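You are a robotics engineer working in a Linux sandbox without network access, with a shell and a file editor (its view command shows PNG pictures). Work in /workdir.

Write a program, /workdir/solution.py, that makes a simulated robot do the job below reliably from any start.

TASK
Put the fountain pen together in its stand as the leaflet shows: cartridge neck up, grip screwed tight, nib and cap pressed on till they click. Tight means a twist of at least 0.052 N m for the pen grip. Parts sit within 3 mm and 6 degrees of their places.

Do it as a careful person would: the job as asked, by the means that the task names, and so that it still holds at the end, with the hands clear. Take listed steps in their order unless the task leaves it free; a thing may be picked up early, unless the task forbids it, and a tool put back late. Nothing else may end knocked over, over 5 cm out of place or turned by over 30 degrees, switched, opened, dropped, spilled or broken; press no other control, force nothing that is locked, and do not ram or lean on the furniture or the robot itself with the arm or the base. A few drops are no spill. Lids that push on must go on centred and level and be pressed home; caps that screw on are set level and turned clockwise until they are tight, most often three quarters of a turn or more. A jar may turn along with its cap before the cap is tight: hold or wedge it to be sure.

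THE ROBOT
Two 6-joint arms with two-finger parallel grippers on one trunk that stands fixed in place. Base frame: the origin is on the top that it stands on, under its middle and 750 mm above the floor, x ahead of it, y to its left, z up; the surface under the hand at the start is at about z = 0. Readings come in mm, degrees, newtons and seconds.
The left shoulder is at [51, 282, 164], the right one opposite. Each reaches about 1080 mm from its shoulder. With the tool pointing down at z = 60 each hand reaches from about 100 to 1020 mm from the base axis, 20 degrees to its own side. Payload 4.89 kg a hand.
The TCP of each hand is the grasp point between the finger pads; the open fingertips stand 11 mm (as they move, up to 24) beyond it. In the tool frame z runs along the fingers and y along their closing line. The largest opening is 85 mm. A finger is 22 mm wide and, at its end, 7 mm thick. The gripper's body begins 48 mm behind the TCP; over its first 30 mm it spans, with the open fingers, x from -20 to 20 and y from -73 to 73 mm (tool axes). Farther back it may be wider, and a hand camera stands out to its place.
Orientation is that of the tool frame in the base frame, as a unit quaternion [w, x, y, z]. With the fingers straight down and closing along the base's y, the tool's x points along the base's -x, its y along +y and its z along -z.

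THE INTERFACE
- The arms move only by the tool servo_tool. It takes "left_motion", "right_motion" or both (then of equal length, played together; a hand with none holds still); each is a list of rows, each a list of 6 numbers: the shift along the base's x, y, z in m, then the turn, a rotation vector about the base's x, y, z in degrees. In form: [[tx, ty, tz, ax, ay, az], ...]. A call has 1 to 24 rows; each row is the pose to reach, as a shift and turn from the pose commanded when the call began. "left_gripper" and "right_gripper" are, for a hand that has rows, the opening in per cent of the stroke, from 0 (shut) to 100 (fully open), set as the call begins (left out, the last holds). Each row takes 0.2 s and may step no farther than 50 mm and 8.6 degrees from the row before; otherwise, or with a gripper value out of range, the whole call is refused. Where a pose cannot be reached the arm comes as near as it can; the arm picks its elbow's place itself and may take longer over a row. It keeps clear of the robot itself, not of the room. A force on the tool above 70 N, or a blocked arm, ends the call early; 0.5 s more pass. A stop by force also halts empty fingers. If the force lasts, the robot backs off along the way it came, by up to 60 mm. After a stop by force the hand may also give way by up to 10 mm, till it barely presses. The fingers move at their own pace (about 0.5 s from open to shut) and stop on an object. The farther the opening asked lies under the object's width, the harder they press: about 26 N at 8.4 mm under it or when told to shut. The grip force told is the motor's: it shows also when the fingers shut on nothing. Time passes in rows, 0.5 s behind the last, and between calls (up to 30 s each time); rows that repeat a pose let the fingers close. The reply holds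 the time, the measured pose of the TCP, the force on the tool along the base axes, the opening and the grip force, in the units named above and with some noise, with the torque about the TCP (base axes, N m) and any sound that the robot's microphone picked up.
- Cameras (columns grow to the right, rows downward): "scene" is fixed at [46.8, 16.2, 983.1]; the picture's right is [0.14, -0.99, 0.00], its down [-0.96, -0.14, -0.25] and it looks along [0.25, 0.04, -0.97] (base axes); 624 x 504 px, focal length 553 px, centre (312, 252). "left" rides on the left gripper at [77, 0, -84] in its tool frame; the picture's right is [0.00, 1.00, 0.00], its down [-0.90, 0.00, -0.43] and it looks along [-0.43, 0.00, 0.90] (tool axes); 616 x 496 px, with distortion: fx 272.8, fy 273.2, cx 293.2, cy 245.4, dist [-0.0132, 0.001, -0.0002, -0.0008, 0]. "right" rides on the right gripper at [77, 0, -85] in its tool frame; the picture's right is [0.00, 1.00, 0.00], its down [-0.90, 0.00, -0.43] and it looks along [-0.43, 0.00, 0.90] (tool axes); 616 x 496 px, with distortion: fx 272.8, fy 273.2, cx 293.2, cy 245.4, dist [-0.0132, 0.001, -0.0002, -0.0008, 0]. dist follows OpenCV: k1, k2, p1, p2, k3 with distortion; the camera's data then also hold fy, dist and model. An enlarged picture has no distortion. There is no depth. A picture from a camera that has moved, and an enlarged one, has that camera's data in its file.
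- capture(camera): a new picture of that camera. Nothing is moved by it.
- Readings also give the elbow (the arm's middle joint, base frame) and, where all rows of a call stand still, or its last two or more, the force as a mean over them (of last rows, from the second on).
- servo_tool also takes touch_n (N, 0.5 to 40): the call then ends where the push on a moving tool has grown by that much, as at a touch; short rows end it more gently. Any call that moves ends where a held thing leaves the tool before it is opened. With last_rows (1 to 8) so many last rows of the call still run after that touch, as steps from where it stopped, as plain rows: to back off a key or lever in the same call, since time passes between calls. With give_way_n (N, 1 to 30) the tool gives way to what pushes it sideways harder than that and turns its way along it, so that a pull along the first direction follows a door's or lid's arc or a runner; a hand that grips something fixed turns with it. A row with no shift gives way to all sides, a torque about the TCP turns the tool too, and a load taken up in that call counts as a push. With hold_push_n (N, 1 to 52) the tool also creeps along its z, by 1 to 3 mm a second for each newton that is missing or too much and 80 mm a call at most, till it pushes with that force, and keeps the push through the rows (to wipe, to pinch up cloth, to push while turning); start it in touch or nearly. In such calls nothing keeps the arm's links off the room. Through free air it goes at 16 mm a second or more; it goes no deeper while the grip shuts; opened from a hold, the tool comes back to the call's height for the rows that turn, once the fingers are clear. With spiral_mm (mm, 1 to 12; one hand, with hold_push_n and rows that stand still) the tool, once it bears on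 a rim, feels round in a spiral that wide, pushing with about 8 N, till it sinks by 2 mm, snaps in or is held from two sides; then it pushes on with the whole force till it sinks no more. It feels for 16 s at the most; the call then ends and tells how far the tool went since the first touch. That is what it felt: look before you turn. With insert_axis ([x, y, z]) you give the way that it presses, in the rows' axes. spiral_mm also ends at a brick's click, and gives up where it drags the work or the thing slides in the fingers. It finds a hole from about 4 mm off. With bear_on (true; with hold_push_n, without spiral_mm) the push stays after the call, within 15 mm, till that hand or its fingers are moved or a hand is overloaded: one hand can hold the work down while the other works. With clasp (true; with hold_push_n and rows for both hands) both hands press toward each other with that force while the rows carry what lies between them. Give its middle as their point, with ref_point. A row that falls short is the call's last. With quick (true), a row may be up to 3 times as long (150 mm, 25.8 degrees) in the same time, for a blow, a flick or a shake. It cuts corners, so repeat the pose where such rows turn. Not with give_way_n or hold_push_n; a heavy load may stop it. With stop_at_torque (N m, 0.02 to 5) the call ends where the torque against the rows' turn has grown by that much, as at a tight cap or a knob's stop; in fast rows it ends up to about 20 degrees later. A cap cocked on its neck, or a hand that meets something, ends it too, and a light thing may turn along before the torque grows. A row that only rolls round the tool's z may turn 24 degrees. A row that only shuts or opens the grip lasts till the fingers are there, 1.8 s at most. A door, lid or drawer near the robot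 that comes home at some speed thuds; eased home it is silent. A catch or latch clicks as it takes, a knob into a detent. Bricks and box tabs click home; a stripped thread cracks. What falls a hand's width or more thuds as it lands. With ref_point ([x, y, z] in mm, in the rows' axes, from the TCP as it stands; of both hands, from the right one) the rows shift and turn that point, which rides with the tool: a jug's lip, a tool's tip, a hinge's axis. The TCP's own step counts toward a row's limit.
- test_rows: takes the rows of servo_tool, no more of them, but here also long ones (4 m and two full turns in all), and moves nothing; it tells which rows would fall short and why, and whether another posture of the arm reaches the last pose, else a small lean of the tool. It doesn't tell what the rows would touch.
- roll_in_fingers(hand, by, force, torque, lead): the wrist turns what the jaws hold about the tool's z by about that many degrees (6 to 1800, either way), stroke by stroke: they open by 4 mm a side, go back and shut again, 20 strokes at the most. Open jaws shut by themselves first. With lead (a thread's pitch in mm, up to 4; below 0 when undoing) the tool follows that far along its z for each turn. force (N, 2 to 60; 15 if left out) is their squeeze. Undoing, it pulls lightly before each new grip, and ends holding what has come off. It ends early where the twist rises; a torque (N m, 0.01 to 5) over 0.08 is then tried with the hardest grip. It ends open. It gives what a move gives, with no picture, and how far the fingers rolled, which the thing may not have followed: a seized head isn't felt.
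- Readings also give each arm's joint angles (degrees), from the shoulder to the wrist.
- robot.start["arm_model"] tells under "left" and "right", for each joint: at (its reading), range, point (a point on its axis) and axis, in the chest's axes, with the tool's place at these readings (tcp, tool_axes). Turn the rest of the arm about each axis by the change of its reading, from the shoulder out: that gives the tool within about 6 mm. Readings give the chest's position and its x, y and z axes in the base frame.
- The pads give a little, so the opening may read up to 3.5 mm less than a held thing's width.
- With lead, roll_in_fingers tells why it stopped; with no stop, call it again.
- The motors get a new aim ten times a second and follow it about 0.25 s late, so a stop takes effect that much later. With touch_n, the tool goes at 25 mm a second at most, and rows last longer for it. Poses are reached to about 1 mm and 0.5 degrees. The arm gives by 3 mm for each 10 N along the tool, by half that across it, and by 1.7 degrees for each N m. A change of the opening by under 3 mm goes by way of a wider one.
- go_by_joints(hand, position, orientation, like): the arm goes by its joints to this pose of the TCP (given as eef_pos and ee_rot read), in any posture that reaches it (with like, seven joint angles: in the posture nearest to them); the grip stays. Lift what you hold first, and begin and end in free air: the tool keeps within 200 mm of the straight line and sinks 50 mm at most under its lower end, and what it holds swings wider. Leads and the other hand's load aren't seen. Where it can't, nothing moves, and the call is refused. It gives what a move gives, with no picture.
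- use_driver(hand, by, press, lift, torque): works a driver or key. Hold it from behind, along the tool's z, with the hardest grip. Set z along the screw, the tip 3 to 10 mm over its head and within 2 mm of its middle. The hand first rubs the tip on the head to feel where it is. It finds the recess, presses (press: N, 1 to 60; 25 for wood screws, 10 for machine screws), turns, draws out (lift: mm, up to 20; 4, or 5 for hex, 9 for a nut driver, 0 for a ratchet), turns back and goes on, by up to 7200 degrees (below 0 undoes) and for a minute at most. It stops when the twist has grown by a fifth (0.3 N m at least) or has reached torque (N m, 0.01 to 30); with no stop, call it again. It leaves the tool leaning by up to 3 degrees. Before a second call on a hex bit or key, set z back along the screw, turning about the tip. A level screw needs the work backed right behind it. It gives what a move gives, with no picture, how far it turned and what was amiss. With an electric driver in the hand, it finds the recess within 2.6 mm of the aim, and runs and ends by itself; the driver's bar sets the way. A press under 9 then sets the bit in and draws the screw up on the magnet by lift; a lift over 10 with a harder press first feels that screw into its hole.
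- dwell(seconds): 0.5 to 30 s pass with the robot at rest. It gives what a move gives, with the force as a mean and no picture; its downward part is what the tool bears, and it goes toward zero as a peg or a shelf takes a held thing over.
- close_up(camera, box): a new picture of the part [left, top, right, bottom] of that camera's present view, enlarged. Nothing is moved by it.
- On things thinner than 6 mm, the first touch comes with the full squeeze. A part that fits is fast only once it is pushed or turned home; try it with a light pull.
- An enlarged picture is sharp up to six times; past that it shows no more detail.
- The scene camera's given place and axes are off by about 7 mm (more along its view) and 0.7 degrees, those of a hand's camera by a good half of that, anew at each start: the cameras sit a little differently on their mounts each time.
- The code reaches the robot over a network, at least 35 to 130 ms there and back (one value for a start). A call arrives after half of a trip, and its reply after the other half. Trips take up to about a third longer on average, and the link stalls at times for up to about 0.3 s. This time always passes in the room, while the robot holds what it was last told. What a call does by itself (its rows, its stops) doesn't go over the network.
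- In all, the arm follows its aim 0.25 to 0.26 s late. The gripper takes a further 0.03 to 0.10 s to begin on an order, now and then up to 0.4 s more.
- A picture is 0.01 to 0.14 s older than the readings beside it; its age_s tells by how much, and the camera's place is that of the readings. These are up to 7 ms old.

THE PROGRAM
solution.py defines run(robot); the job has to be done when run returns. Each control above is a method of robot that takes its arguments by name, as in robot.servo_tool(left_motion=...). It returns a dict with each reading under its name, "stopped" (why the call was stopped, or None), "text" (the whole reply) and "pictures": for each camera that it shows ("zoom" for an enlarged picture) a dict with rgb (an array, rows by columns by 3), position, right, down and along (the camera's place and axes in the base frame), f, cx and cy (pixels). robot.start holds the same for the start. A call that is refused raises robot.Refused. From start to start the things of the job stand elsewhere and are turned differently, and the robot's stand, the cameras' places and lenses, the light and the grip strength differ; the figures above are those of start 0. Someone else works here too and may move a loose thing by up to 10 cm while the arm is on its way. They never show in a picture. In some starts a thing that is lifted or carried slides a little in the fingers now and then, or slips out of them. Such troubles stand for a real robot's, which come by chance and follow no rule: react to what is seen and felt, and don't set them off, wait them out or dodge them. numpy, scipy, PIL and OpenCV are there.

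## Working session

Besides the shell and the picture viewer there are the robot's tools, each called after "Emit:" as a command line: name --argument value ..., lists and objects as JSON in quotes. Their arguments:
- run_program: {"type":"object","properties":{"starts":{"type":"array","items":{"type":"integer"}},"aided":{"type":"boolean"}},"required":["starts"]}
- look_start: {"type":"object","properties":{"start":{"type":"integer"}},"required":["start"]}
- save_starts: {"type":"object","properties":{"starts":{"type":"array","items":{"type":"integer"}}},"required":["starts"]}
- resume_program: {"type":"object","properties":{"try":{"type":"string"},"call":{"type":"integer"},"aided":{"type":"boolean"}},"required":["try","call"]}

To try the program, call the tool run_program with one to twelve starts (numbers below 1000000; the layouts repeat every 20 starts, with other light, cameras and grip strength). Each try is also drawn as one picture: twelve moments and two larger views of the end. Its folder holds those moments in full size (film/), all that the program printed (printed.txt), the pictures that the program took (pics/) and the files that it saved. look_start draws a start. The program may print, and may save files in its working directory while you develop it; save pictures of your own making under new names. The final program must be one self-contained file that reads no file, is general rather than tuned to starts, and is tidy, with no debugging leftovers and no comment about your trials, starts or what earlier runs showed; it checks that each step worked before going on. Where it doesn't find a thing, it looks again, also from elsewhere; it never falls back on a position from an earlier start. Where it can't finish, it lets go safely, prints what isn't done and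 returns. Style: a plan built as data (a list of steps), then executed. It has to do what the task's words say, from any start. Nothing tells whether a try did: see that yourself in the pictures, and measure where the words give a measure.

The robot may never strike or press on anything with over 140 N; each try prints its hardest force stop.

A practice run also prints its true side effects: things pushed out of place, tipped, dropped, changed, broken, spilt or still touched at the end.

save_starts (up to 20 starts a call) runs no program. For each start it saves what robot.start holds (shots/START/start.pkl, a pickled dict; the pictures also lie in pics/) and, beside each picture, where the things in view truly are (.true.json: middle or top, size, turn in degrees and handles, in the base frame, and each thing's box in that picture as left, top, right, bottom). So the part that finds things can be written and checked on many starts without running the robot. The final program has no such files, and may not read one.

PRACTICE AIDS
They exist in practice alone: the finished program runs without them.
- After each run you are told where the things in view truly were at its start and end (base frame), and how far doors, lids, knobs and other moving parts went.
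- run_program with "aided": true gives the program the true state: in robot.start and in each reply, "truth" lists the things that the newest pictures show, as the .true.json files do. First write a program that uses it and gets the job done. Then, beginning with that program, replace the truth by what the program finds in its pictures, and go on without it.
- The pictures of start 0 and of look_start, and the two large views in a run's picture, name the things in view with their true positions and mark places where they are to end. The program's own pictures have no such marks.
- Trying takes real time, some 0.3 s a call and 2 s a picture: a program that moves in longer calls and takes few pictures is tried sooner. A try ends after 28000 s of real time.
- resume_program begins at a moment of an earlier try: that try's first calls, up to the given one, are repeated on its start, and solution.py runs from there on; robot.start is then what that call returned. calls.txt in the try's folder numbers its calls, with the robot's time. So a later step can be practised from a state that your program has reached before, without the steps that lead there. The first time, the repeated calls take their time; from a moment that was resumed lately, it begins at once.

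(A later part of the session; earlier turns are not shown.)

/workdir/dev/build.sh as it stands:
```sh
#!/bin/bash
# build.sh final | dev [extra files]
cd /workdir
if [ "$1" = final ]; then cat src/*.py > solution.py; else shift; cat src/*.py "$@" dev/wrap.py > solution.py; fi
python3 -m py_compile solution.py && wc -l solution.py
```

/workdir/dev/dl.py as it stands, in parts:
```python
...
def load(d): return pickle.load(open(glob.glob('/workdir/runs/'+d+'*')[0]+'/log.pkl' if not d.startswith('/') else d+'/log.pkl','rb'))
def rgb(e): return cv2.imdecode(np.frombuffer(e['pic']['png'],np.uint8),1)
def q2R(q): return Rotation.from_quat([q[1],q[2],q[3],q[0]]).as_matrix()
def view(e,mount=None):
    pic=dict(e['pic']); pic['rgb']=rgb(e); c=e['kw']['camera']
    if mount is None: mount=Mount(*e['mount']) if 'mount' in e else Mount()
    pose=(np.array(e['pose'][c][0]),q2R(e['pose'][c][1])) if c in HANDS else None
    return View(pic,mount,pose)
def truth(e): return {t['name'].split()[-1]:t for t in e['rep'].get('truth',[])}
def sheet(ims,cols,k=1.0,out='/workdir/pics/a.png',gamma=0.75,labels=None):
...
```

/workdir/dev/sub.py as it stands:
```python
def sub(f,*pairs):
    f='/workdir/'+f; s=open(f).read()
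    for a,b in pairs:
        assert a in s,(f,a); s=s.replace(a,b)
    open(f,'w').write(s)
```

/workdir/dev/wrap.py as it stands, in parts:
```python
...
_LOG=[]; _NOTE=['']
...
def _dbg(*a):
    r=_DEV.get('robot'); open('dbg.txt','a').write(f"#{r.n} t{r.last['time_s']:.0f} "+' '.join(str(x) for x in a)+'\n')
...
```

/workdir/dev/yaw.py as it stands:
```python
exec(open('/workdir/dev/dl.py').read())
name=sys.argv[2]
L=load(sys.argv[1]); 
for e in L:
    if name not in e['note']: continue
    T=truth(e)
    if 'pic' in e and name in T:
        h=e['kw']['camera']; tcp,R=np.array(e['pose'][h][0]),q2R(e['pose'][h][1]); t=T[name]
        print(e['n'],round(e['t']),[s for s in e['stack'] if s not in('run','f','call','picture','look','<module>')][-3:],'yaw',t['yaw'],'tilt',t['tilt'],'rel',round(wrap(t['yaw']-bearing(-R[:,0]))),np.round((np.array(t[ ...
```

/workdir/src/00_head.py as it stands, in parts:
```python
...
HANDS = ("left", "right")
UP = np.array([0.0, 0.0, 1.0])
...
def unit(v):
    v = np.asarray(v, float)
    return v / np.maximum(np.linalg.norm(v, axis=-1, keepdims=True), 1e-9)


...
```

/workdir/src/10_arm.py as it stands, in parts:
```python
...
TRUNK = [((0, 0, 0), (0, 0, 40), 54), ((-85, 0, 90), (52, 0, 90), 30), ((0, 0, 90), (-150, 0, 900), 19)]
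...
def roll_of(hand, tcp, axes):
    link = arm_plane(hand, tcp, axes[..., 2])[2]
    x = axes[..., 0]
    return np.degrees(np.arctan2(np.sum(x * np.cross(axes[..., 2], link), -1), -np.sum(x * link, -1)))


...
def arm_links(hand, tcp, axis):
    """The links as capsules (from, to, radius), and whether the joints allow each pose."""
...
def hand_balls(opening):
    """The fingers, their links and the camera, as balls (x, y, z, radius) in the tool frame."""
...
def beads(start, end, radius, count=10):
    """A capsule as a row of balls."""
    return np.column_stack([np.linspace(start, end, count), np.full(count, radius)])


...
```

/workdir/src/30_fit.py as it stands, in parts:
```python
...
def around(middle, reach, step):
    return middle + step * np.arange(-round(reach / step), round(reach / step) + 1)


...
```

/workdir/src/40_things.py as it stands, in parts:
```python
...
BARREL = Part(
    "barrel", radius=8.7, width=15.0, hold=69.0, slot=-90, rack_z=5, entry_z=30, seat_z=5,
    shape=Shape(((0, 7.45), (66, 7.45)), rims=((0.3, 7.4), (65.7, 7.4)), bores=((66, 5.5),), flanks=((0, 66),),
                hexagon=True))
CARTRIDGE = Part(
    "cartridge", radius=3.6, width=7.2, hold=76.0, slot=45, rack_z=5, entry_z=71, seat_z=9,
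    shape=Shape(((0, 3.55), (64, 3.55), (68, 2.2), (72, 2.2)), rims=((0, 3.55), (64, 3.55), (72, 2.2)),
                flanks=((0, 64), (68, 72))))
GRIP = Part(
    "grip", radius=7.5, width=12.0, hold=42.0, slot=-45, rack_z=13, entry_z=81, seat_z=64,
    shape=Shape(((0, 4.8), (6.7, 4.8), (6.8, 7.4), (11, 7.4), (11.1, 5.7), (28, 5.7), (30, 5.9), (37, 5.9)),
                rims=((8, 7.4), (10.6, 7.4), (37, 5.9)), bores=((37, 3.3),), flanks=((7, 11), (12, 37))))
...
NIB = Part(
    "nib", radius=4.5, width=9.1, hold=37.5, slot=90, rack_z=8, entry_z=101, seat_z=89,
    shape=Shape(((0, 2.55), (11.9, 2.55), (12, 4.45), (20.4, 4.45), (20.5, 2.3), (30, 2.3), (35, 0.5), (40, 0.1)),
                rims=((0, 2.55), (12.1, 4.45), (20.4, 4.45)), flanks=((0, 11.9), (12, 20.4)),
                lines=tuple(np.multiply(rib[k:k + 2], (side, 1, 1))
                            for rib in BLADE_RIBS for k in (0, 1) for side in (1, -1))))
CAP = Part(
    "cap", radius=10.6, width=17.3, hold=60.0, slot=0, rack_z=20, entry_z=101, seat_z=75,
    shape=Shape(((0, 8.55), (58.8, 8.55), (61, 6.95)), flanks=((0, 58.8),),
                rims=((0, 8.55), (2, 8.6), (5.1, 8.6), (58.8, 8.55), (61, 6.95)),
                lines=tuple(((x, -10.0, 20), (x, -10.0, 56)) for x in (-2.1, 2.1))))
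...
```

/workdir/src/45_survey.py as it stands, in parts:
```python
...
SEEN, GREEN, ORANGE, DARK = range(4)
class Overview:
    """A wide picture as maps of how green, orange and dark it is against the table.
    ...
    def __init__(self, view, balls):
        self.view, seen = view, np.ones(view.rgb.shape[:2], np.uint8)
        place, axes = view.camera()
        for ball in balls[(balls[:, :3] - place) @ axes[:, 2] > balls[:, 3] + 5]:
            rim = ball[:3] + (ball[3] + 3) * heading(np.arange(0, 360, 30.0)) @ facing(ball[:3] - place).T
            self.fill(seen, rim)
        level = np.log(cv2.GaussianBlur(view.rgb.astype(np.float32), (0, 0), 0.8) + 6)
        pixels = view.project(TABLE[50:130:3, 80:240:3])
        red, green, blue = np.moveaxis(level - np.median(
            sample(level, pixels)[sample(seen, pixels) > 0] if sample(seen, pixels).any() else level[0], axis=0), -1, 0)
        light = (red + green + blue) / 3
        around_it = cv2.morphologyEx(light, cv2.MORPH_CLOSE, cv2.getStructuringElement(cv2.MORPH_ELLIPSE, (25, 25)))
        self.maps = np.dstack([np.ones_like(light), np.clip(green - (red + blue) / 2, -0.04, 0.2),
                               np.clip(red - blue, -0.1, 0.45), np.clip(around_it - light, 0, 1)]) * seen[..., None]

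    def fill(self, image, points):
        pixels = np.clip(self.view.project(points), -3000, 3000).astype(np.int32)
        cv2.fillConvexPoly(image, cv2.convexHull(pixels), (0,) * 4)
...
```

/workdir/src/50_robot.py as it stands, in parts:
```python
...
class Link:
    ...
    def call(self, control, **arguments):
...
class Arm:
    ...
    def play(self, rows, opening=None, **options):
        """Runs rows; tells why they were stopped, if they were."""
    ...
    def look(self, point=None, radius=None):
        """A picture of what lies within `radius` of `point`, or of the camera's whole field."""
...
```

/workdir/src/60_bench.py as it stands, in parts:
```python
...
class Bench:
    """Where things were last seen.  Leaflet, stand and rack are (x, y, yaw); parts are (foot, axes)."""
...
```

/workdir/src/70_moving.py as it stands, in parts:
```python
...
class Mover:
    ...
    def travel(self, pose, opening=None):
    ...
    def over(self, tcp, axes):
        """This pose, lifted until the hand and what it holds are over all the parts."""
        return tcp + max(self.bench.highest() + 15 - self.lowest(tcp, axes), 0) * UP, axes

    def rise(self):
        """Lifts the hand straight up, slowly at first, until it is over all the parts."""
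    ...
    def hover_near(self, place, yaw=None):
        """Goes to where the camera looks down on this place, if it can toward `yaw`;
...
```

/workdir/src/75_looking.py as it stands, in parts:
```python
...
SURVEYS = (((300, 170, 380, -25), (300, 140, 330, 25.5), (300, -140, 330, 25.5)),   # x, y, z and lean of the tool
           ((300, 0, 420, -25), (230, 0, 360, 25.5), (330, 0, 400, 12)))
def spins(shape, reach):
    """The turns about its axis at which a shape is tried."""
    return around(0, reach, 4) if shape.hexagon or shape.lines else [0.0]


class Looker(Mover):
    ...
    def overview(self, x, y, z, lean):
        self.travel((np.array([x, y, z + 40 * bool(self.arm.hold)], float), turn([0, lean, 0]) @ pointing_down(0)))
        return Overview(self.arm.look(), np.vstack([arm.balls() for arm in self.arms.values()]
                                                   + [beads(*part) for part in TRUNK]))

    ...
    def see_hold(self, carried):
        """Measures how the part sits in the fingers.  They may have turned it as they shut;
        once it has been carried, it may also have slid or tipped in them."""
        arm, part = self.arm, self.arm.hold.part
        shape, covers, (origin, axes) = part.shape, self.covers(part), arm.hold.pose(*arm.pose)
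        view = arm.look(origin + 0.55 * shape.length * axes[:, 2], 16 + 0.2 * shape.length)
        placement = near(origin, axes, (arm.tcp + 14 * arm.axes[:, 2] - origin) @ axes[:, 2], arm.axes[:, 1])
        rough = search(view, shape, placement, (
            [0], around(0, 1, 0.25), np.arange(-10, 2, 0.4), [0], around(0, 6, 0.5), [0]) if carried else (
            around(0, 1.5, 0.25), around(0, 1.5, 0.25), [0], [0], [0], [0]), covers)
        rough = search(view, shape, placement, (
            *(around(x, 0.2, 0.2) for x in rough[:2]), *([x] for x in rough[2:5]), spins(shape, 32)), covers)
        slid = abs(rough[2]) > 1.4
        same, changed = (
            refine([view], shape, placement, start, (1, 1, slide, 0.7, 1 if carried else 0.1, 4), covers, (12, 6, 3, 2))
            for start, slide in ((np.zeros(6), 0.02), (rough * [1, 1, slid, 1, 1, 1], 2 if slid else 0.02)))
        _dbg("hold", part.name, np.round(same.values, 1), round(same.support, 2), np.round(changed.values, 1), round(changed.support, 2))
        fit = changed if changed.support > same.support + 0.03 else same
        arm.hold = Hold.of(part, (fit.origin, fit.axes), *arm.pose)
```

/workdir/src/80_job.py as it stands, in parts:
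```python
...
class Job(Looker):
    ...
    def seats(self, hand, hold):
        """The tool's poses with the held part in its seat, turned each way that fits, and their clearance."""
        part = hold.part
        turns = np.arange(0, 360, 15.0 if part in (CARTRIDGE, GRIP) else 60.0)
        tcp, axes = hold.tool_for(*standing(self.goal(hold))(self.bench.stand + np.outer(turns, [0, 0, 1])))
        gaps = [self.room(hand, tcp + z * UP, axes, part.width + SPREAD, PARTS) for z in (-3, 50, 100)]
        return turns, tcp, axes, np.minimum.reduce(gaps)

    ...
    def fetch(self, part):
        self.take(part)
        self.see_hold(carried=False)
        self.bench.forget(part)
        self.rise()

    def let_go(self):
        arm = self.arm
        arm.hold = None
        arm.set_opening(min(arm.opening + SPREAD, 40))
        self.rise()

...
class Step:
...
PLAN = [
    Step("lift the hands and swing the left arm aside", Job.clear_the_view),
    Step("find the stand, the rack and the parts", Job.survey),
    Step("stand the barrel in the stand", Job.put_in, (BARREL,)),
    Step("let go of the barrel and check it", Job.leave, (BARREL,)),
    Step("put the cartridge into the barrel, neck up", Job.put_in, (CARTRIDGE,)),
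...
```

View /workdir/pics/a.png

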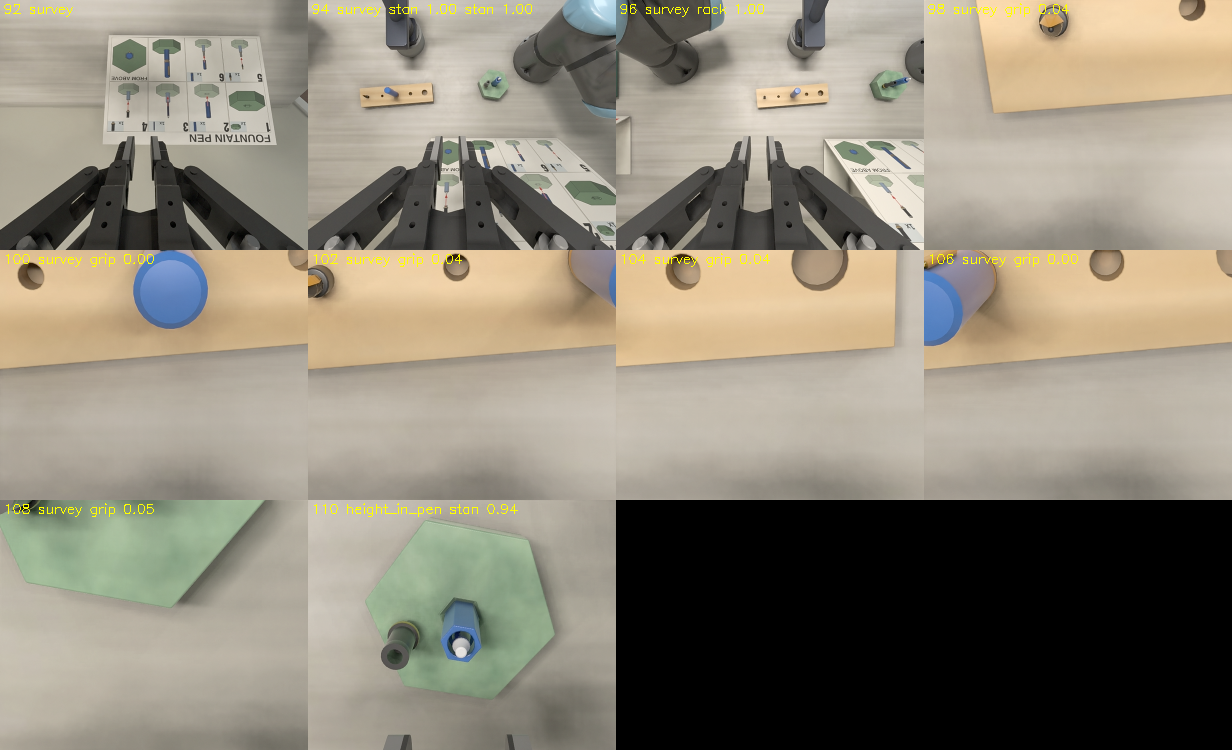

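```bash
cd /workdir && for s in 4 15 41 42; do grep -h "hold barrel\|tap barrel\|height barrel" runs/022_start$s/dbg.txt | tr -s ' '; done; grep -h "hold cap" runs/022_start41/dbg.txt | head -3| tr -s ' '; grep -h "hold nib" runs/022_start42/dbg.txt | tr -s ' '; python3 dev/yaw.py 022_start42 nib | cut -c1-150 | tail -8; cat dev/holdtest.py | head -30
```

```text
#34 t66 hold barrel [-0. 0.4 -0. -0.6 0. -0.9] 0.75 [-0. 0.4 -0. -0.6 0. -0.9] 0.73
#39 t73 hold barrel [ 0.6 -0.2 -0. -0.1 -1.9 1. ] 0.69 [ 1.5 -0.2 0.9 0. -0.1 1.5] 0.81
#45 t86 tap barrel 0 4.6 [-0.45 -0.15]
#51 t90 height barrel [-0. 0.2 -0.5 0.3 -0. 0.5] 0.94
#35 t61 hold barrel [ 0.5 -0.3 0. -0.4 -0. -9.5] 0.75 [ 0.6 -0.3 0. -0.4 -0. -9.9] 0.73
#40 t68 hold barrel [-0.5 -0.1 -0. 0.9 1.9 3. ] 0.37 [ 1. -0.2 -9.5 0.8 -0.8 0.8] 0.86
#46 t80 tap barrel 0 5.5 [-0.57 -0.11]
#52 t85 height barrel [ 0. 0.2 -0.6 0.1 0. 1.9] 0.91
#32 t56 hold barrel [ 0.4 -0.2 0. 0.6 -0. -1.4] 0.8 [ 0.4 -0.3 0. 0.2 -0. -7. ] 0.69
#37 t64 hold barrel [ 1. 0.2 0. -0.5 -0.1 1.2] 0.56 [ 0.2 0.1 1.7 -0.6 -2.2 0.1] 0.64
#42 t73 tap barrel 0 23.4 [-1.19 0.09]
#44 t76 tap barrel 1 23.6 [0.04 0.07]
#47 t83 tap barrel 2 6.3 [0.28 0.01]
#53 t88 height barrel [-0. 0.3 -0.1 0.3 -0. 2.2] 0.97
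#35 t61 hold barrel [ 0.3 0.4 -0. -0.2 0. 0.6] 0.8 [ 0.3 0.4 -0. -0.2 0. 0.6] 0.81
#40 t66 hold barrel [-0.2 -0.1 -0. 0.1 -0.5 1.8] 0.54 [ 0.9 -0.3 -3.5 0.4 -1.1 1.4] 0.9
#46 t79 tap barrel 0 4.8 [-0.44 0.03]
#52 t83 height barrel [-0. -0. -0.6 0.1 -0.1 -0.7] 0.98
#224 t350 hold cap [ 0.2 0.2 -0. 0.6 0. -0.2] 0.92 [ 0.2 0.2 -0. 0.6 0. -0.1] 0.92
#230 t357 hold cap [ 0.2 -0.2 0. -0.2 0.2 5.8] 0.88 [ 0.4 -0.2 0. -0.1 -0.6 -18. ] 0.78
#238 t372 hold cap [ 1.1 0.1 0. -0. 0.2 2.2] 0.54 [ 1.3 0.1 0. -0.2 0.1 -22.1] 0.63
#205 t317 hold nib [-0.1 -0.3 -0. 0.2 -0. 1.9] 0.78 [-0.1 -0.3 -0. -0.1 -0. 3.5] 0.74
#211 t324 hold nib [-0.1 0.4 0. -0.1 0. 1. ] 0.49 [ -0. 0.6 -0. -0.4 0.3 -35.2] 0.71
#218 t334 hold nib [ 0. -0.5 0. -0.1 0. -2.1] 0.78 [ 0. -0.5 0. -0.1 0. -2.8] 0.75
#220 t337 hold nib [-0.3 -0.1 0. 0. 0. -0.6] 0.76 [-0.3 -0.2 0. -0. 0. -2.5] 0.72
229 347 ['leave', 'height_in_pen'] yaw -25.0 tilt 0 rel -131 [ 1.8 -0.5 59. ] [('nib', -26, 0.75)]
231 352 ['fetch', 'take', 'see'] yaw -25.0 tilt 0 rel -25 [  1.4 215.7  58.5] [('cap', -90, 0.93)]
235 358 ['fetch', 'take', 'see'] yaw -25.0 tilt 0 rel -25 [ -2.2 214.8 -27.7] [('cap', -90, 0.94)]
241 364 ['put_in', 'fetch', 'see_hold'] yaw -25.0 tilt 0 rel -25 [ -1.6 215.4 -28.7] [('cap', -90, 0.94), ('cap', -90, 0.94)]
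245 371 ['put_in', 'see_mouth', 'see_stand'] yaw -25.0 tilt 0 rel -93 [ -1.3  -1.4 115. ] [('stan', -23, 0.93)]
246 371 ['put_in', 'see_mouth', 'see'] yaw -25.0 tilt 0 rel -93 [ -1.3  -1.4 115. ] [('grip', 67, 0.89)]
247 371 ['put_in', 'see_hold'] yaw -25.0 tilt 0 rel -93 [ -1.3  -1.4 115. ] [('cap', -22, 0.91), ('cap', -22, 0.73)]
258 391 ['put_in', 'see_stand'] yaw -25.0 tilt 0 rel -93 [-0.2  0.1 29.2] [('stan', -22, 0.99)]
exec(open('/workdir/dev/dl.py').read())
import time
P={p.name:p for p in PARTS}
def vw(e):
    v=view(e); op=e['pose'][e['kw']['camera']][2]; v.covers=[body(lambda p:in_gripper(p,op),*v.pose)]; return v
res={}
for d in sorted(glob.glob('/workdir/runs/01[34]*')):
    first={}
    for e in load(d):
        if 'see_hold' in e['stack'] and e.get('fits') and e['fits'][0]['name'] in truth(e):
            f=e['fits'][-1]; part=P[f['name']]; T=truth(e)[part.name]; v=vw(e); tcp,R=v.pose; S=part.shape
            pinch=part.hold-14; spins=around(0,32,4) if S.lines else [0]
            if 'fetch' in e['stack']:
                cov=[below(19.7)] if part is not GRIP else []
                o,a=f['origin'],f['axes']
                pl=near(o,a,pinch,R[:,1])
                r=search(v,S,pl,(around(0,1,.25),around(0,1,.25),[0],[0],[0],spins),cov)
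                g=refine([v],S,pl,r,(1,1,.02,1,1,4),cov,reaches=(6,3,2))
                first[part]=((g.origin-tcp)@R,R.T@g.axes,(np.array(T['centre'])-tcp)@R,wrap(bearing(g.axes[:,0])-T['yaw'],60 if S.hexagon else 360),g.support)
            elif part in first:
                F=first[part]; o,a=tcp+R@F[0],R@F[1]; pl=near(o,a,pinch,R[:,1]); t0=time.time()
                r=search(v,S,pl,([0],around(0,.75,.25),np.arange(-8,1.1,.4),[0],around(0,4,.5),[0]))
                r=search(v,S,pl,[around(x,.2,.2) for x in r[:2]]+[[x] for x in r[2:5]]+[spins])
                g=refine([v],S,pl,r,(.15,1,1,.5,1,4),reaches=(6,3,2))
                h=refine([v],S,pl,g.values,(3,1,3,.5,3,4),reaches=(3,2,2))
                tr=((np.array(T['centre'])-tcp)@R-F[2])
                res.setdefault(part.name,[]).append(np.r_[g.values,h.values[[0,2]]])
                if part in(NIB,CAP) or abs(g.values[2])>.6: print(d[-7:],part.name[:4],'tight',np.round(g.values,1),round(F[4],2),round(g.support,2),'free x z',np.round(h.values[[0,2]],1),'true dz',round(-tr[2],1),'yaw err',*([round(F[3]),round(wrap(bearing(g.axes[:,0])-T['yaw']))] if S.lines else []),'%.1fs'%(time.time()-t0))
for k,v in res.items(): print(k,np.round(np.median(v,0),2),np.round(np.std(v,0),2))
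```

```bash
cd /workdir && python3 - <<'E'
exec(open('dev/sub.py').read())
sub('src/75_looking.py',('np.arange(-10, 2, 0.4), [0], around(0, 6, 0.5)','around(0, 13, 0.4), [0], around(0, 6, 0.5)'),('spins(shape, 32)','spins(shape, 44)'))
E
cat > dev/x5.py <<'E'
def _drops(s):
    rng=np.random.default_rng(int(abs(s.link.robot.start['left_eef_pos'][0]*10+s.link.robot.start['right_eef_pos'][1]*100)))
    at={}
    for part in (GRIP,BARREL,CARTRIDGE,CAP,NIB):
        try:
            s.fetch(part)
        except Trouble as t:
            print('fetch',part.name,t); s.let_go(); continue
        arm=s.arm
        turns,tcp,axes,gaps=s.seats(arm.hand,arm.hold); b=np.argmax(gaps-abs(roll_of(arm.hand,tcp,axes))/60)
        goal=s.over(tcp[b]+(part.entry_z+34-s.goal(arm.hold))*UP,axes[b]); f=rng.uniform(0.0,0.8)
        p=arm.tcp+f*(goal[0]-arm.tcp)
        try: s.travel((p,arm.axes))
        except Trouble as t: print(t)
        at[part]=arm.foot; arm.hold=None
        d=unit(goal[0]-p)*0.02
        arm.play([[*map(float,d*(i+1)),0,0,0] for i in range(3)],opening=part.width+10)
        s.link.call('dwell',seconds=2); s.rise()
    s.link.call('dwell',seconds=3)
    T={}
    for stops in SURVEYS:
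        for stop in stops:
            with contextlib.suppress(NoWay):
                s.overview(*stop); T.update({t['name'].split()[-1]:t for t in _LOG[-1]['rep']['truth']})
    for part,p in at.items():
        t=T.get(part.name)
        _dbg('REST',part.name,np.round(p),t and (np.round(np.subtract(t['centre'],p*[1,1,0])),t['tilt'],t['foot_top_z']))
        if t:
            with contextlib.suppress(NoWay):
                if s.hover_near(np.array(t['centre'])):
                    c=np.array(t['centre'])+np.r_[rng.uniform(-8,8,2),0]
                    s.arm.look(c,55); _LOG[-1]['aim']=(part.name,c); s.arm.look(); _LOG[-1]['mount']=_LOG[-2]['mount']
PLAN[2:]=[Step('drops',_drops)]
E
dev/build.sh dev dev/x5.py
```

```text
1693 solution.py
```

Emit:
run_program --starts '[0,21,42,3,24,45,6,8]' --aided true

```text
start 0: the program ran to its end; ended at 185 s after 125 calls; force stops 0; side effects: none; picture: runs/023_start0/film.png
truly, at the start (base frame, mm): pen stand middle [245.0, 182.0, 15.0], turned -38.0 degrees; pen barrel middle [264.0, 8.0, 38.0], turned -92.0 degrees; ink cartridge middle [260.0, -127.0, 41.0], turned -92.0 degrees; pen grip middle [337.0, 194.0, 19.0], turned -5.0 degrees; pen nib middle [258.0, -172.0, 28.0], turned -92.0 degrees; pen cap middle [260.0, -82.0, 51.0], turned -92.0 degrees; fountain pen leaflet middle [500.0, 205.0, 133.0], turned -81.0 degrees; pen parts rack middle [261.0, -82.0, 17.0], turned -92.0 degrees
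truly, at the end (base frame, mm): pen stand middle [245.0, 182.0, 15.0], turned -38.0 degrees; pen barrel middle [260.0, 45.0, 33.0], turned -111.0 degrees; ink cartridge middle [217.0, 38.0, 4.0], turned -74.0 degrees; pen grip middle [307.0, 190.0, 19.0], turned 5.0 degrees; pen nib middle [253.0, -56.0, 40.0], turned -91.0 degrees; pen cap middle [289.0, 61.0, 8.0], turned 71.0 degrees; pen parts rack middle [261.0, -82.0, 17.0], turned -92.0 degrees; fountain pen leaflet middle [500.0, 205.0, 133.0], turned -81.0 degrees
The pen is put together.

start 21: the program ran to its end; ended at 194 s after 129 calls; force stops 0; side effects: none; picture: runs/023_start21/film.png
truly, at the start (base frame, mm): pen stand middle [126.0, 138.0, 15.0], turned 87.0 degrees; pen barrel middle [123.0, 8.0, 38.0], turned -88.0 degrees; ink cartridge middle [128.0, -127.0, 41.0], turned -88.0 degrees; pen grip middle [223.0, 24.0, 19.0], turned -51.0 degrees; pen cap middle [126.0, -82.0, 51.0], turned -88.0 degrees; fountain pen leaflet middle [387.0, 226.0, 133.0], turned -99.0 degrees
truly, at the end (base frame, mm): pen stand middle [126.0, 138.0, 15.0], turned 87.0 degrees; pen barrel middle [123.0, 47.0, 33.0], turned -96.0 degrees; ink cartridge middle [129.0, 82.0, 36.0], turned -92.0 degrees; pen grip middle [206.0, 1.0, 7.0], turned -49.0 degrees; pen nib middle [129.0, -140.0, 40.0], turned -92.0 degrees; pen cap middle [63.0, -37.0, 8.0], turned -107.0 degrees; pen parts rack middle [127.0, -82.0, 17.0], turned -88.0 degrees
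The pen is put together.

start 42: the program ran to its end; ended at 178 s after 123 calls; force stops 0; side effects: none; picture: runs/023_start42/film.png
truly, at the start (base frame, mm): pen stand middle [125.0, 234.0, 15.0], turned 98.0 degrees; pen barrel middle [125.0, 110.0, 38.0], turned -90.0 degrees; ink cartridge middle [125.0, -25.0, 41.0], turned -90.0 degrees; pen grip middle [176.0, 86.0, 19.0], turned 36.0 degrees; pen nib middle [125.0, -70.0, 28.0], turned -90.0 degrees; pen cap middle [124.0, 20.0, 51.0], turned -90.0 degrees; fountain pen leaflet middle [382.0, 314.0, 133.0], turned -82.0 degrees; pen parts rack middle [125.0, 20.0, 17.0], turned -90.0 degrees
truly, at the end (base frame, mm): pen stand middle [125.0, 234.0, 15.0], turned 98.0 degrees; pen barrel middle [134.0, 160.0, 18.0], turned -90.0 degrees; ink cartridge middle [155.0, 161.0, 4.0], turned -152.0 degrees; pen grip middle [154.0, 187.0, 19.0], turned 48.0 degrees; pen nib middle [111.0, 73.0, 24.0], turned -175.0 degrees; pen cap middle [70.0, 190.0, 8.0], turned -113.0 degrees; pen parts rack middle [125.0, 20.0, 17.0], turned -90.0 degrees; fountain pen leaflet middle [382.0, 314.0, 133.0], turned -82.0 degrees
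The pen is put together.

start 3: the program ran to its end; ended at 187 s after 126 calls; force stops 0; side effects: none; picture: runs/023_start3/film.png
truly, at the start (base frame, mm): pen stand middle [333.0, 172.0, 15.0], turned 126.0 degrees; pen barrel middle [262.0, 1.0, 38.0], turned -85.0 degrees; ink cartridge middle [274.0, -133.0, 41.0], turned -85.0 degrees; pen grip middle [226.0, -85.0, 19.0], turned 126.0 degrees; pen nib middle [278.0, -178.0, 28.0], turned -85.0 degrees; pen cap middle [269.0, -89.0, 51.0], turned -85.0 degrees; fountain pen leaflet middle [550.0, 252.0, 133.0], turned -88.0 degrees; pen parts rack middle [270.0, -88.0, 17.0], turned -85.0 degrees
truly, at the end (base frame, mm): pen stand middle [333.0, 172.0, 15.0], turned 126.0 degrees; pen barrel middle [286.0, 60.0, 33.0], turned -83.0 degrees; ink cartridge middle [284.0, -105.0, 24.0], turned 176.0 degrees; pen grip middle [305.0, 108.0, 19.0], turned 118.0 degrees; pen nib middle [324.0, -72.0, 4.0], turned -25.0 degrees; pen cap middle [320.0, 4.0, 8.0], turned 54.0 degrees; pen parts rack middle [269.0, -88.0, 17.0], turned -85.0 degrees; fountain pen leaflet middle [550.0, 252.0, 133.0], turned -88.0 degrees
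The pen is put together.

start 24: the program ran to its end; ended at 228 s after 147 calls; force stops 0; side effects: none; picture: runs/023_start24/film.png
truly, at the start (base frame, mm): pen stand middle [275.0, 204.0, 15.0], turned -28.0 degrees; pen barrel middle [240.0, -45.0, 38.0], turned -101.0 degrees; pen grip middle [167.0, 135.0, 19.0], turned 16.0 degrees; pen cap middle [221.0, -134.0, 51.0], turned -101.0 degrees; fountain pen leaflet middle [509.0, 163.0, 133.0], turned -91.0 degrees; pen parts rack middle [222.0, -134.0, 17.0], turned -101.0 degrees
truly, at the end (base frame, mm): pen stand middle [275.0, 204.0, 15.0], turned -28.0 degrees; pen barrel middle [288.0, 10.0, 8.0], turned 32.0 degrees; ink cartridge middle [255.0, 23.0, 4.0], turned -15.0 degrees; pen grip middle [185.0, 183.0, 7.0], turned -126.0 degrees; pen nib middle [220.0, -162.0, 24.0], turned -13.0 degrees; pen cap middle [301.0, 93.0, 10.0], turned -102.0 degrees; pen parts rack middle [222.0, -134.0, 17.0], turned -101.0 degrees; fountain pen leaflet middle [509.0, 163.0, 133.0], turned -91.0 degrees
The pen is put together.

start 45: the program ran to its end; ended at 261 s after 146 calls; force stops 0; side effects: none; picture: runs/023_start45/film.png
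truly, at the start (base frame, mm): pen stand middle [197.0, 262.0, 15.0], turned 165.0 degrees; pen barrel middle [241.0, -6.0, 38.0], turned -116.0 degrees; ink cartridge middle [182.0, -127.0, 41.0], turned -116.0 degrees; pen grip middle [168.0, -238.0, 19.0], turned 167.0 degrees; pen cap middle [201.0, -86.0, 51.0], turned -116.0 degrees; fountain pen leaflet middle [441.0, 223.0, 133.0], turned -96.0 degrees; pen parts rack middle [202.0, -86.0, 17.0], turned -116.0 degrees
truly, at the end (base frame, mm): pen stand middle [197.0, 262.0, 15.0], turned 165.0 degrees; pen barrel middle [208.0, 200.0, 33.0], turned -112.0 degrees; ink cartridge middle [191.0, 130.0, 36.0], turned -101.0 degrees; pen grip middle [181.0, -167.0, 27.0], turned -95.0 degrees; pen cap middle [204.0, 72.0, 8.0], turned 31.0 degrees; pen parts rack middle [202.0, -86.0, 17.0], turned -116.0 degrees; fountain pen leaflet middle [441.0, 223.0, 133.0], turned -96.0 degrees
fetch nib the fingers met something on their way down
The pen is put together.

start 6: the program ran to its end; ended at 198 s after 131 calls; force stops 0; side effects: none; picture: runs/023_start6/film.png
truly, at the start (base frame, mm): pen stand middle [89.0, 203.0, 15.0], turned 26.0 degrees; pen barrel middle [131.0, 10.0, 38.0], turned -86.0 degrees; ink cartridge middle [140.0, -125.0, 41.0], turned -86.0 degrees; pen grip middle [214.0, -69.0, 19.0], turned 67.0 degrees; pen cap middle [136.0, -80.0, 51.0], turned -86.0 degrees; fountain pen leaflet middle [366.0, 268.0, 133.0], turned -91.0 degrees; pen parts rack middle [137.0, -80.0, 17.0], turned -86.0 degrees
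truly, at the end (base frame, mm): pen stand middle [89.0, 203.0, 15.0], turned 26.0 degrees; pen barrel middle [155.0, 177.0, 8.0], turned 148.0 degrees; ink cartridge middle [146.0, -76.0, 24.0], turned 51.0 degrees; pen grip middle [117.0, 148.0, 7.0], turned 71.0 degrees; pen nib middle [106.0, 83.0, 20.0], turned -61.0 degrees; pen cap middle [129.0, -16.0, 28.0], turned 148.0 degrees; pen parts rack middle [137.0, -80.0, 17.0], turned -86.0 degrees; fountain pen leaflet middle [366.0, 268.0, 133.0], turned -91.0 degrees
The pen is put together.

start 8: the program ran to its end; ended at 186 s after 128 calls; force stops 0; side effects: none; picture: runs/023_start8/film.png
truly, at the start (base frame, mm): pen stand middle [76.0, 219.0, 15.0], turned -81.0 degrees; pen barrel middle [131.0, 114.0, 38.0], turned -90.0 degrees; ink cartridge middle [131.0, -21.0, 41.0], turned -90.0 degrees; pen nib middle [130.0, -66.0, 28.0], turned -90.0 degrees; pen cap middle [130.0, 24.0, 51.0], turned -90.0 degrees; fountain pen leaflet middle [377.0, 320.0, 133.0], turned -96.0 degrees
truly, at the end (base frame, mm): pen stand middle [76.0, 219.0, 15.0], turned -81.0 degrees; pen barrel middle [122.0, 132.0, 53.0], turned -92.0 degrees; ink cartridge middle [35.0, 127.0, 4.0], turned 27.0 degrees; pen grip middle [206.0, 107.0, 7.0], turned 47.0 degrees; pen nib middle [127.0, 76.0, 24.0], turned -80.0 degrees; pen cap middle [118.0, 12.0, 28.0], turned 46.0 degrees; pen parts rack middle [131.0, 24.0, 17.0], turned -90.0 degrees; fountain pen leaflet middle [377.0, 320.0, 133.0], turned -96.0 degrees
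The pen is put together.
```

```bash
cd /workdir && grep -h REST runs/023_*/dbg.txt | cut -d' ' -f4- | sed 's/array//' | tr -s ' ' | sort
```

```text
barrel [104. 136. 97.] (([51., 41., 8.]), 90, [-4.0, 19.0])
barrel [123. 47. 96.] (([ 0., -0., 33.]), 0, [0.0, 66.0])
barrel [124. 129. 96.] (([-2., 3., 53.]), 0, [20.0, 86.0])
barrel [124. 189. 95.] (([ 10., -29., 18.]), 69, [-1.0, 38.0])
barrel [208. 197. 96.] (([ 0., 3., 33.]), 0, [0.0, 66.0])
barrel [251. 30. 96.] (([ 1., 3., 33.]), 0, [0.0, 66.0])
barrel [260. 46. 96.] (([-0., -1., 33.]), 0, [0.0, 66.0])
barrel [284. 55. 95.] (([ 2., 5., 33.]), 0, [0.0, 66.0])
cap [112. 97. 90.] (([ 6., -85., 28.]), 90, [15.0, 41.0])
cap [125. 142. 103.] (([-55., 48., 8.]), 90, [-5.0, 21.0])
cap [125. 5. 94.] (([-62., -42., 8.]), 90, [-5.0, 21.0])
cap [130. -47. 72.] (([-1., 31., 28.]), 90, [15.0, 41.0])
cap [200. 103. 102.] (([ 4., -31., 8.]), 90, [-5.0, 21.0])
cap [251. 89. 111.] (([ 38., -28., 8.]), 90, [-5.0, 21.0])
cap [259. 101. 113.] (([42., -8., 10.]), 90, [0.0, 20.0])
cap [299. 36. 99.] (([ 21., -32., 8.]), 90, [-5.0, 21.0])
cartridge [100. 125. 103.] (([-65., 2., 4.]), 90, [-1.0, 9.0])
cartridge [124. 179. 103.] (([ 31., -18., 4.]), 90, [-1.0, 9.0])
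cartridge [128. -46. 98.] (([ 18., -30., 24.]), 90, [19.0, 29.0])
cartridge [129. 77. 104.] (([-0., 5., 36.]), 0, [0.0, 72.0])
cartridge [191. 128. 101.] (([ 0., 2., 36.]), 0, [0.0, 72.0])
cartridge [246. 8. 101.] (([ 2., 7., 36.]), 0, [0.0, 72.0])
cartridge [251. 44. 100.] (([-34., -6., 4.]), 90, [-1.0, 8.0])
cartridge [283. -83. 97.] (([ 1., -22., 24.]), 90, [19.0, 29.0])
grip [ 173. -151. 100.] (([ 8., -16., 27.]), 95, [18.0, 36.0])
grip [118. 142. 109.] (([-1., 6., 7.]), 93, [-4.0, 17.0])
grip [147. 172. 107.] (([ 7., 15., 19.]), 0, [0.0, 37.0])
grip [184. 117. 100.] (([ 22., -10., 7.]), 93, [-4.0, 17.0])
grip [203. 48. 100.] (([ 3., -47., 7.]), 92, [-4.0, 17.0])
grip [222. 171. 105.] (([-37., 12., 7.]), 93, [-4.0, 17.0])
grip [305. 108. 110.] (([ 0., 0., 19.]), 0, [0.0, 37.0])
grip [308. 190. 103.] (([-1., -0., 19.]), 0, [0.0, 37.0])
nib [ 129. -145. 59.] (([ 0., 5., 40.]), 0, [20.0, 60.0])
nib [ 210. -194. 58.] (([10., 32., 24.]), 91, [18.0, 31.0])
nib [ 291. -107. 68.] (([33., 35., 4.]), 91, [-2.0, 11.0])
nib [106. 76. 107.] (([ 0., 7., 20.]), 0, [0.0, 40.0])
nib [114. 38. 81.] (([13., 38., 24.]), 91, [18.0, 31.0])
nib [125. 22. 77.] (([-14., 51., 24.]), 91, [19.0, 30.0])
nib [254. -58. 79.] (([-1., 2., 40.]), 0, [20.0, 60.0])
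```

```bash
cd /workdir && python3 - <<'E'
exec(open('/workdir/dev/dl.py').read())
ims=[];lab=[]
for d in sorted(glob.glob('runs/023_*'))[:4]:
    for e in load('/workdir/'+d):
        if 'aim' in e: ims.append(rgb(e)); lab.append(d[-7:]+' '+e['aim'][0])
sheet(ims,5,0.5,labels=lab)
E
```

```text
(no output)
```

View /workdir/pics/a.png

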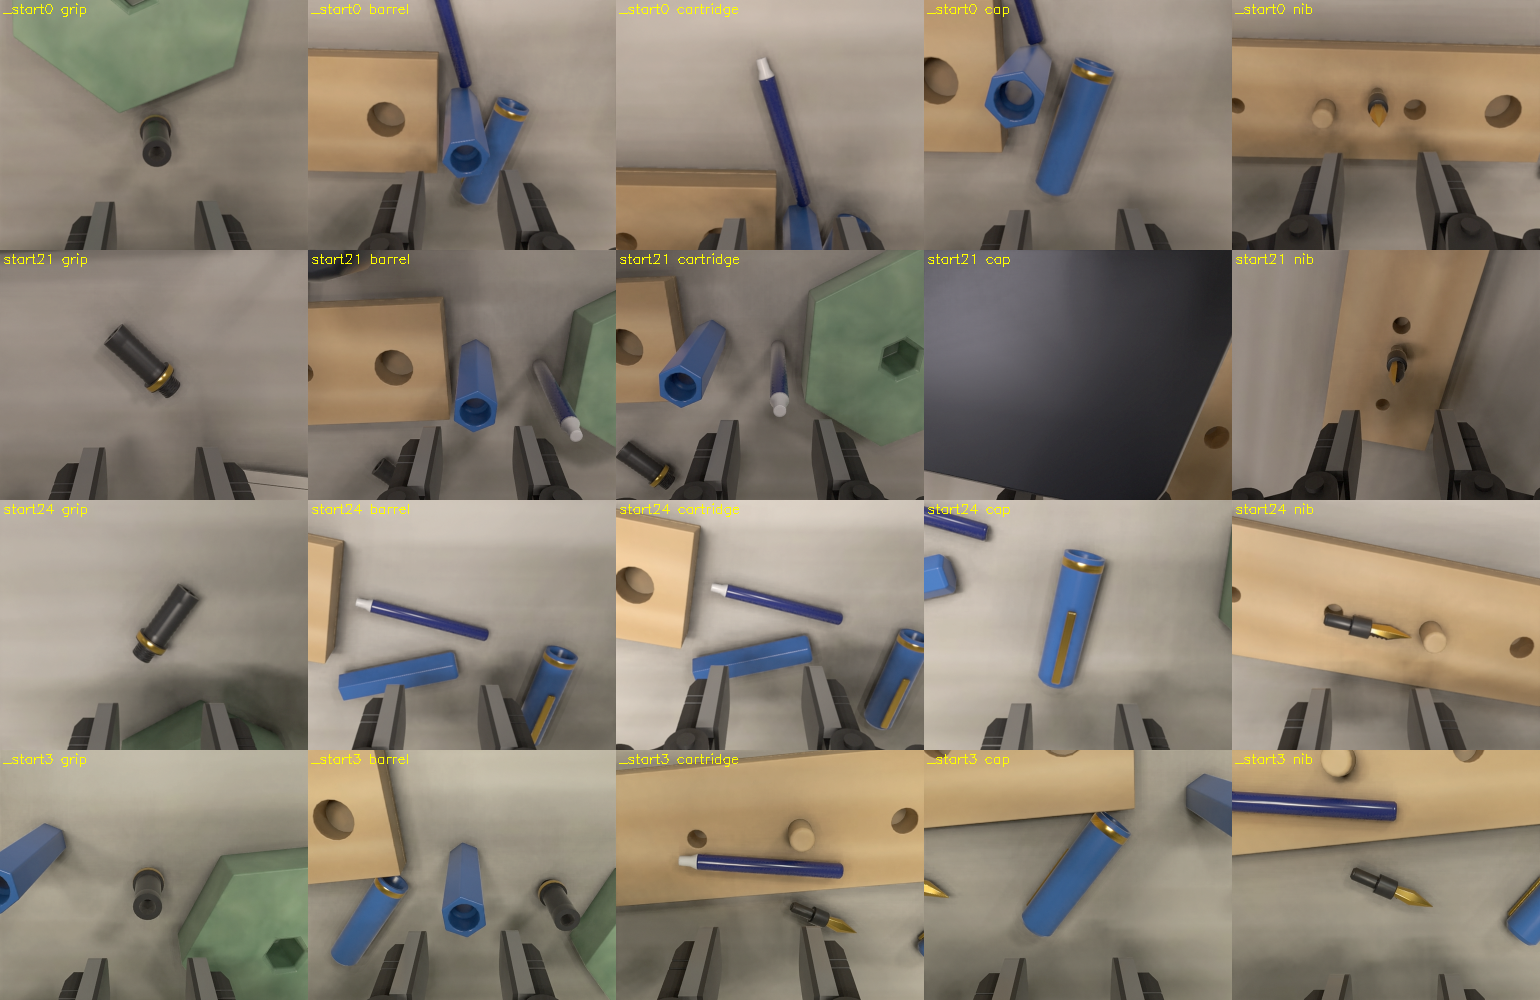

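```bash
cd /workdir && cat > dev/spots.py <<'E'
exec(open('/workdir/dev/dl.py').read())
def ov(e):
    v=view(e); B=[beads(*p) for p in TRUNK]
    for h in HANDS:
        tcp,R=np.array(e['pose'][h][0]),q2R(e['pose'][h][1]); hb=hand_balls(e['pose'][h][2])
        B+=[np.column_stack([tcp+hb[:,:3]@R.T,hb[:,3]])]+[beads(*l) for l in arm_links(h,tcp,R[:,2])[1]]
    return Overview(v,np.vstack(B))
def scene(d):
    L=load('/workdir/'+d); E=[e for e in L if 'pic' in e and 'overview' in e['stack'] and '_drops' in e['stack']]
    T={}
    for e in E: T.update(truth(e))
    b=Bench(); xyz=lambda n:np.r_[T[n]['centre'][:2],T[n]['yaw']]
    b.stand,b.rack,b.leaflet=xyz('stand'),xyz('rack'),xyz('leaflet'); b.racked=[]
    for e in E:
        if 'mount' not in e: e['mount']=next(x['mount'] for x in L[::-1] if 'mount' in x and x['kw']['camera']==e['kw']['camera'])
    return L,E,T,b
if __name__=='__main__' and len(sys.argv)>1:
    ims=[]
    for d in sorted(glob.glob('runs/023_*'))[:4]:
        L,E,T,b=scene(d)
        for e in E[1:3]:
            o=ov(e); ims+=[o.view.rgb[:330,100:520],np.dstack([(np.clip(o.maps[...,DARK],0,1)*255).astype(np.uint8)]*3)[:330,100:520]]
    sheet(ims,4,0.9,gamma=1)
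E
python3 dev/spots.py x
```

```text
(no output)
```

View /workdir/pics/a.png

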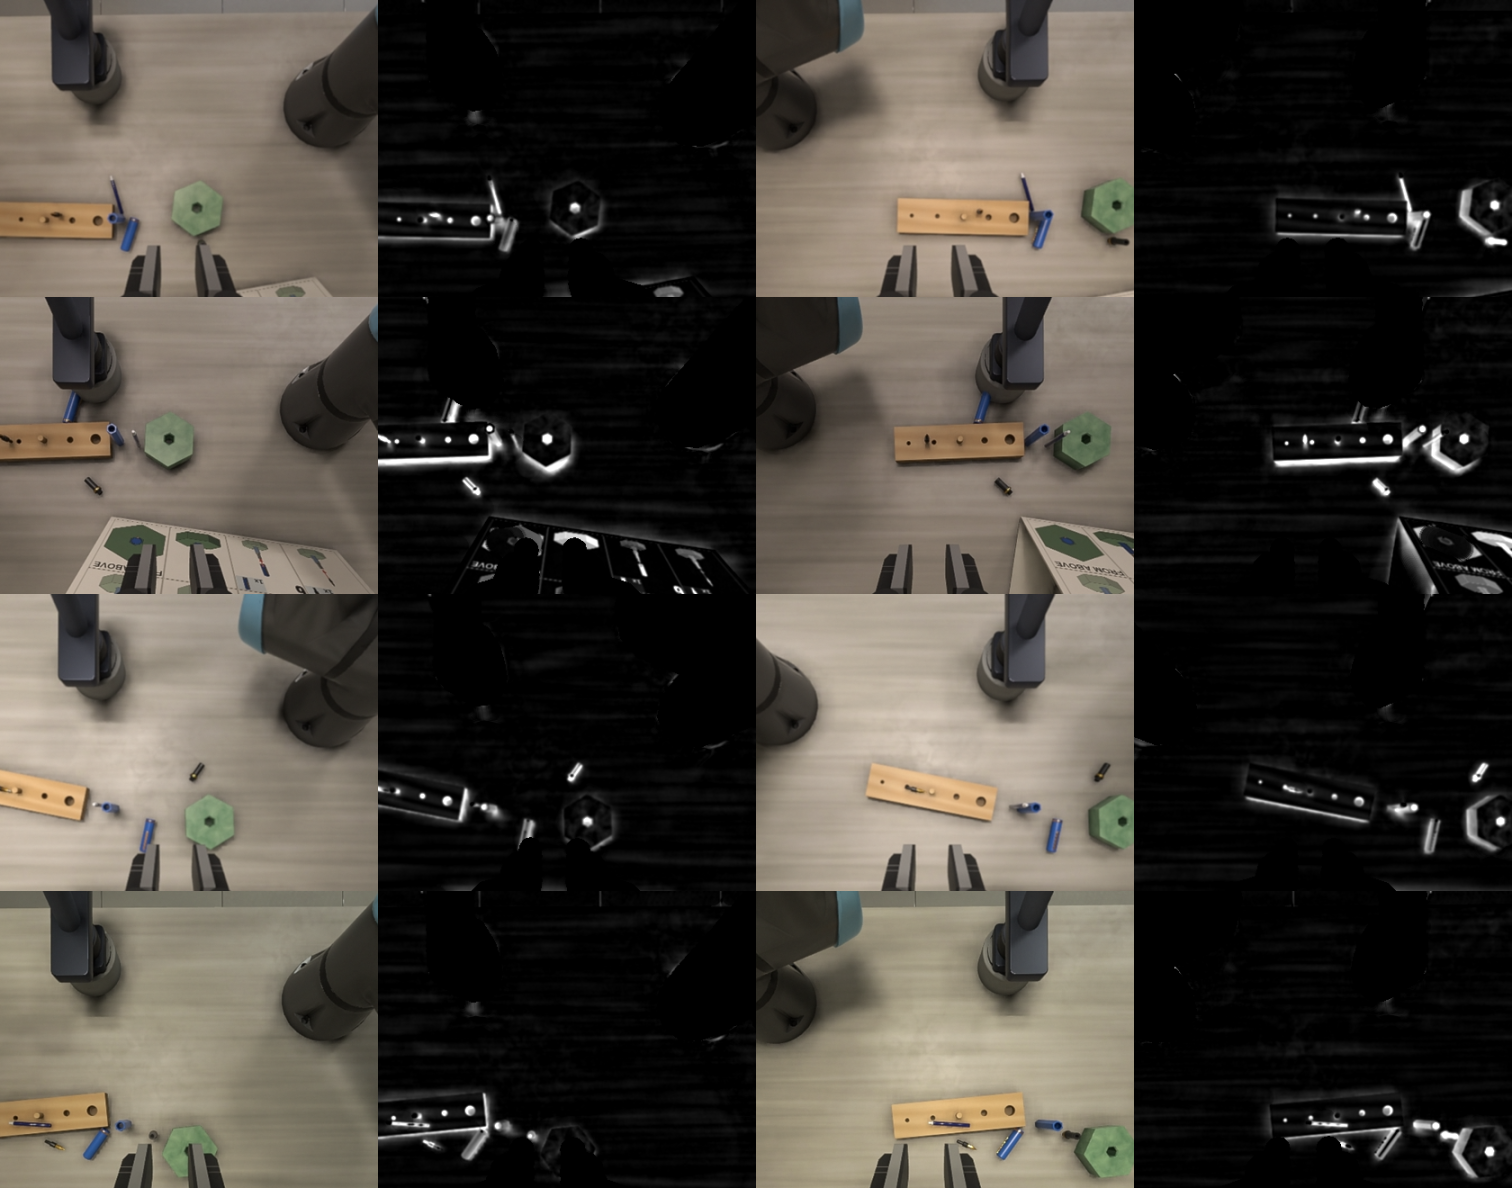

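```bash
cd /workdir && python3 - <<'E'
exec(open('dev/sub.py').read())
sub('src/45_survey.py',('''        around_it = cv2.morphologyEx(light, cv2.MORPH_CLOSE, cv2.getStructuringElement(cv2.MORPH_ELLIPSE, (25, 25)))
        self.maps = np.dstack([np.ones_like(light), np.clip(green - (red + blue) / 2, -0.04, 0.2),
                               np.clip(red - blue, -0.1, 0.45), np.clip(around_it - light, 0, 1)]) * seen[..., None]
''','''        around_it = cv2.morphologyEx(light, cv2.MORPH_CLOSE, cv2.getStructuringElement(cv2.MORPH_ELLIPSE, (25, 25)))
        greenness, orangeness = green - (red + blue) / 2, red - blue
        darkness = np.minimum(around_it - light, 1) - orangeness - 4 * np.maximum(greenness, 0)
        self.maps = np.dstack([np.ones_like(light), np.clip(greenness, -0.04, 0.2), np.clip(orangeness, -0.1, 0.45),
                               np.clip(darkness, 0, 1)]) * seen[..., None]
'''))
E
python3 dev/spots.py x
```

```text
(no output)
```

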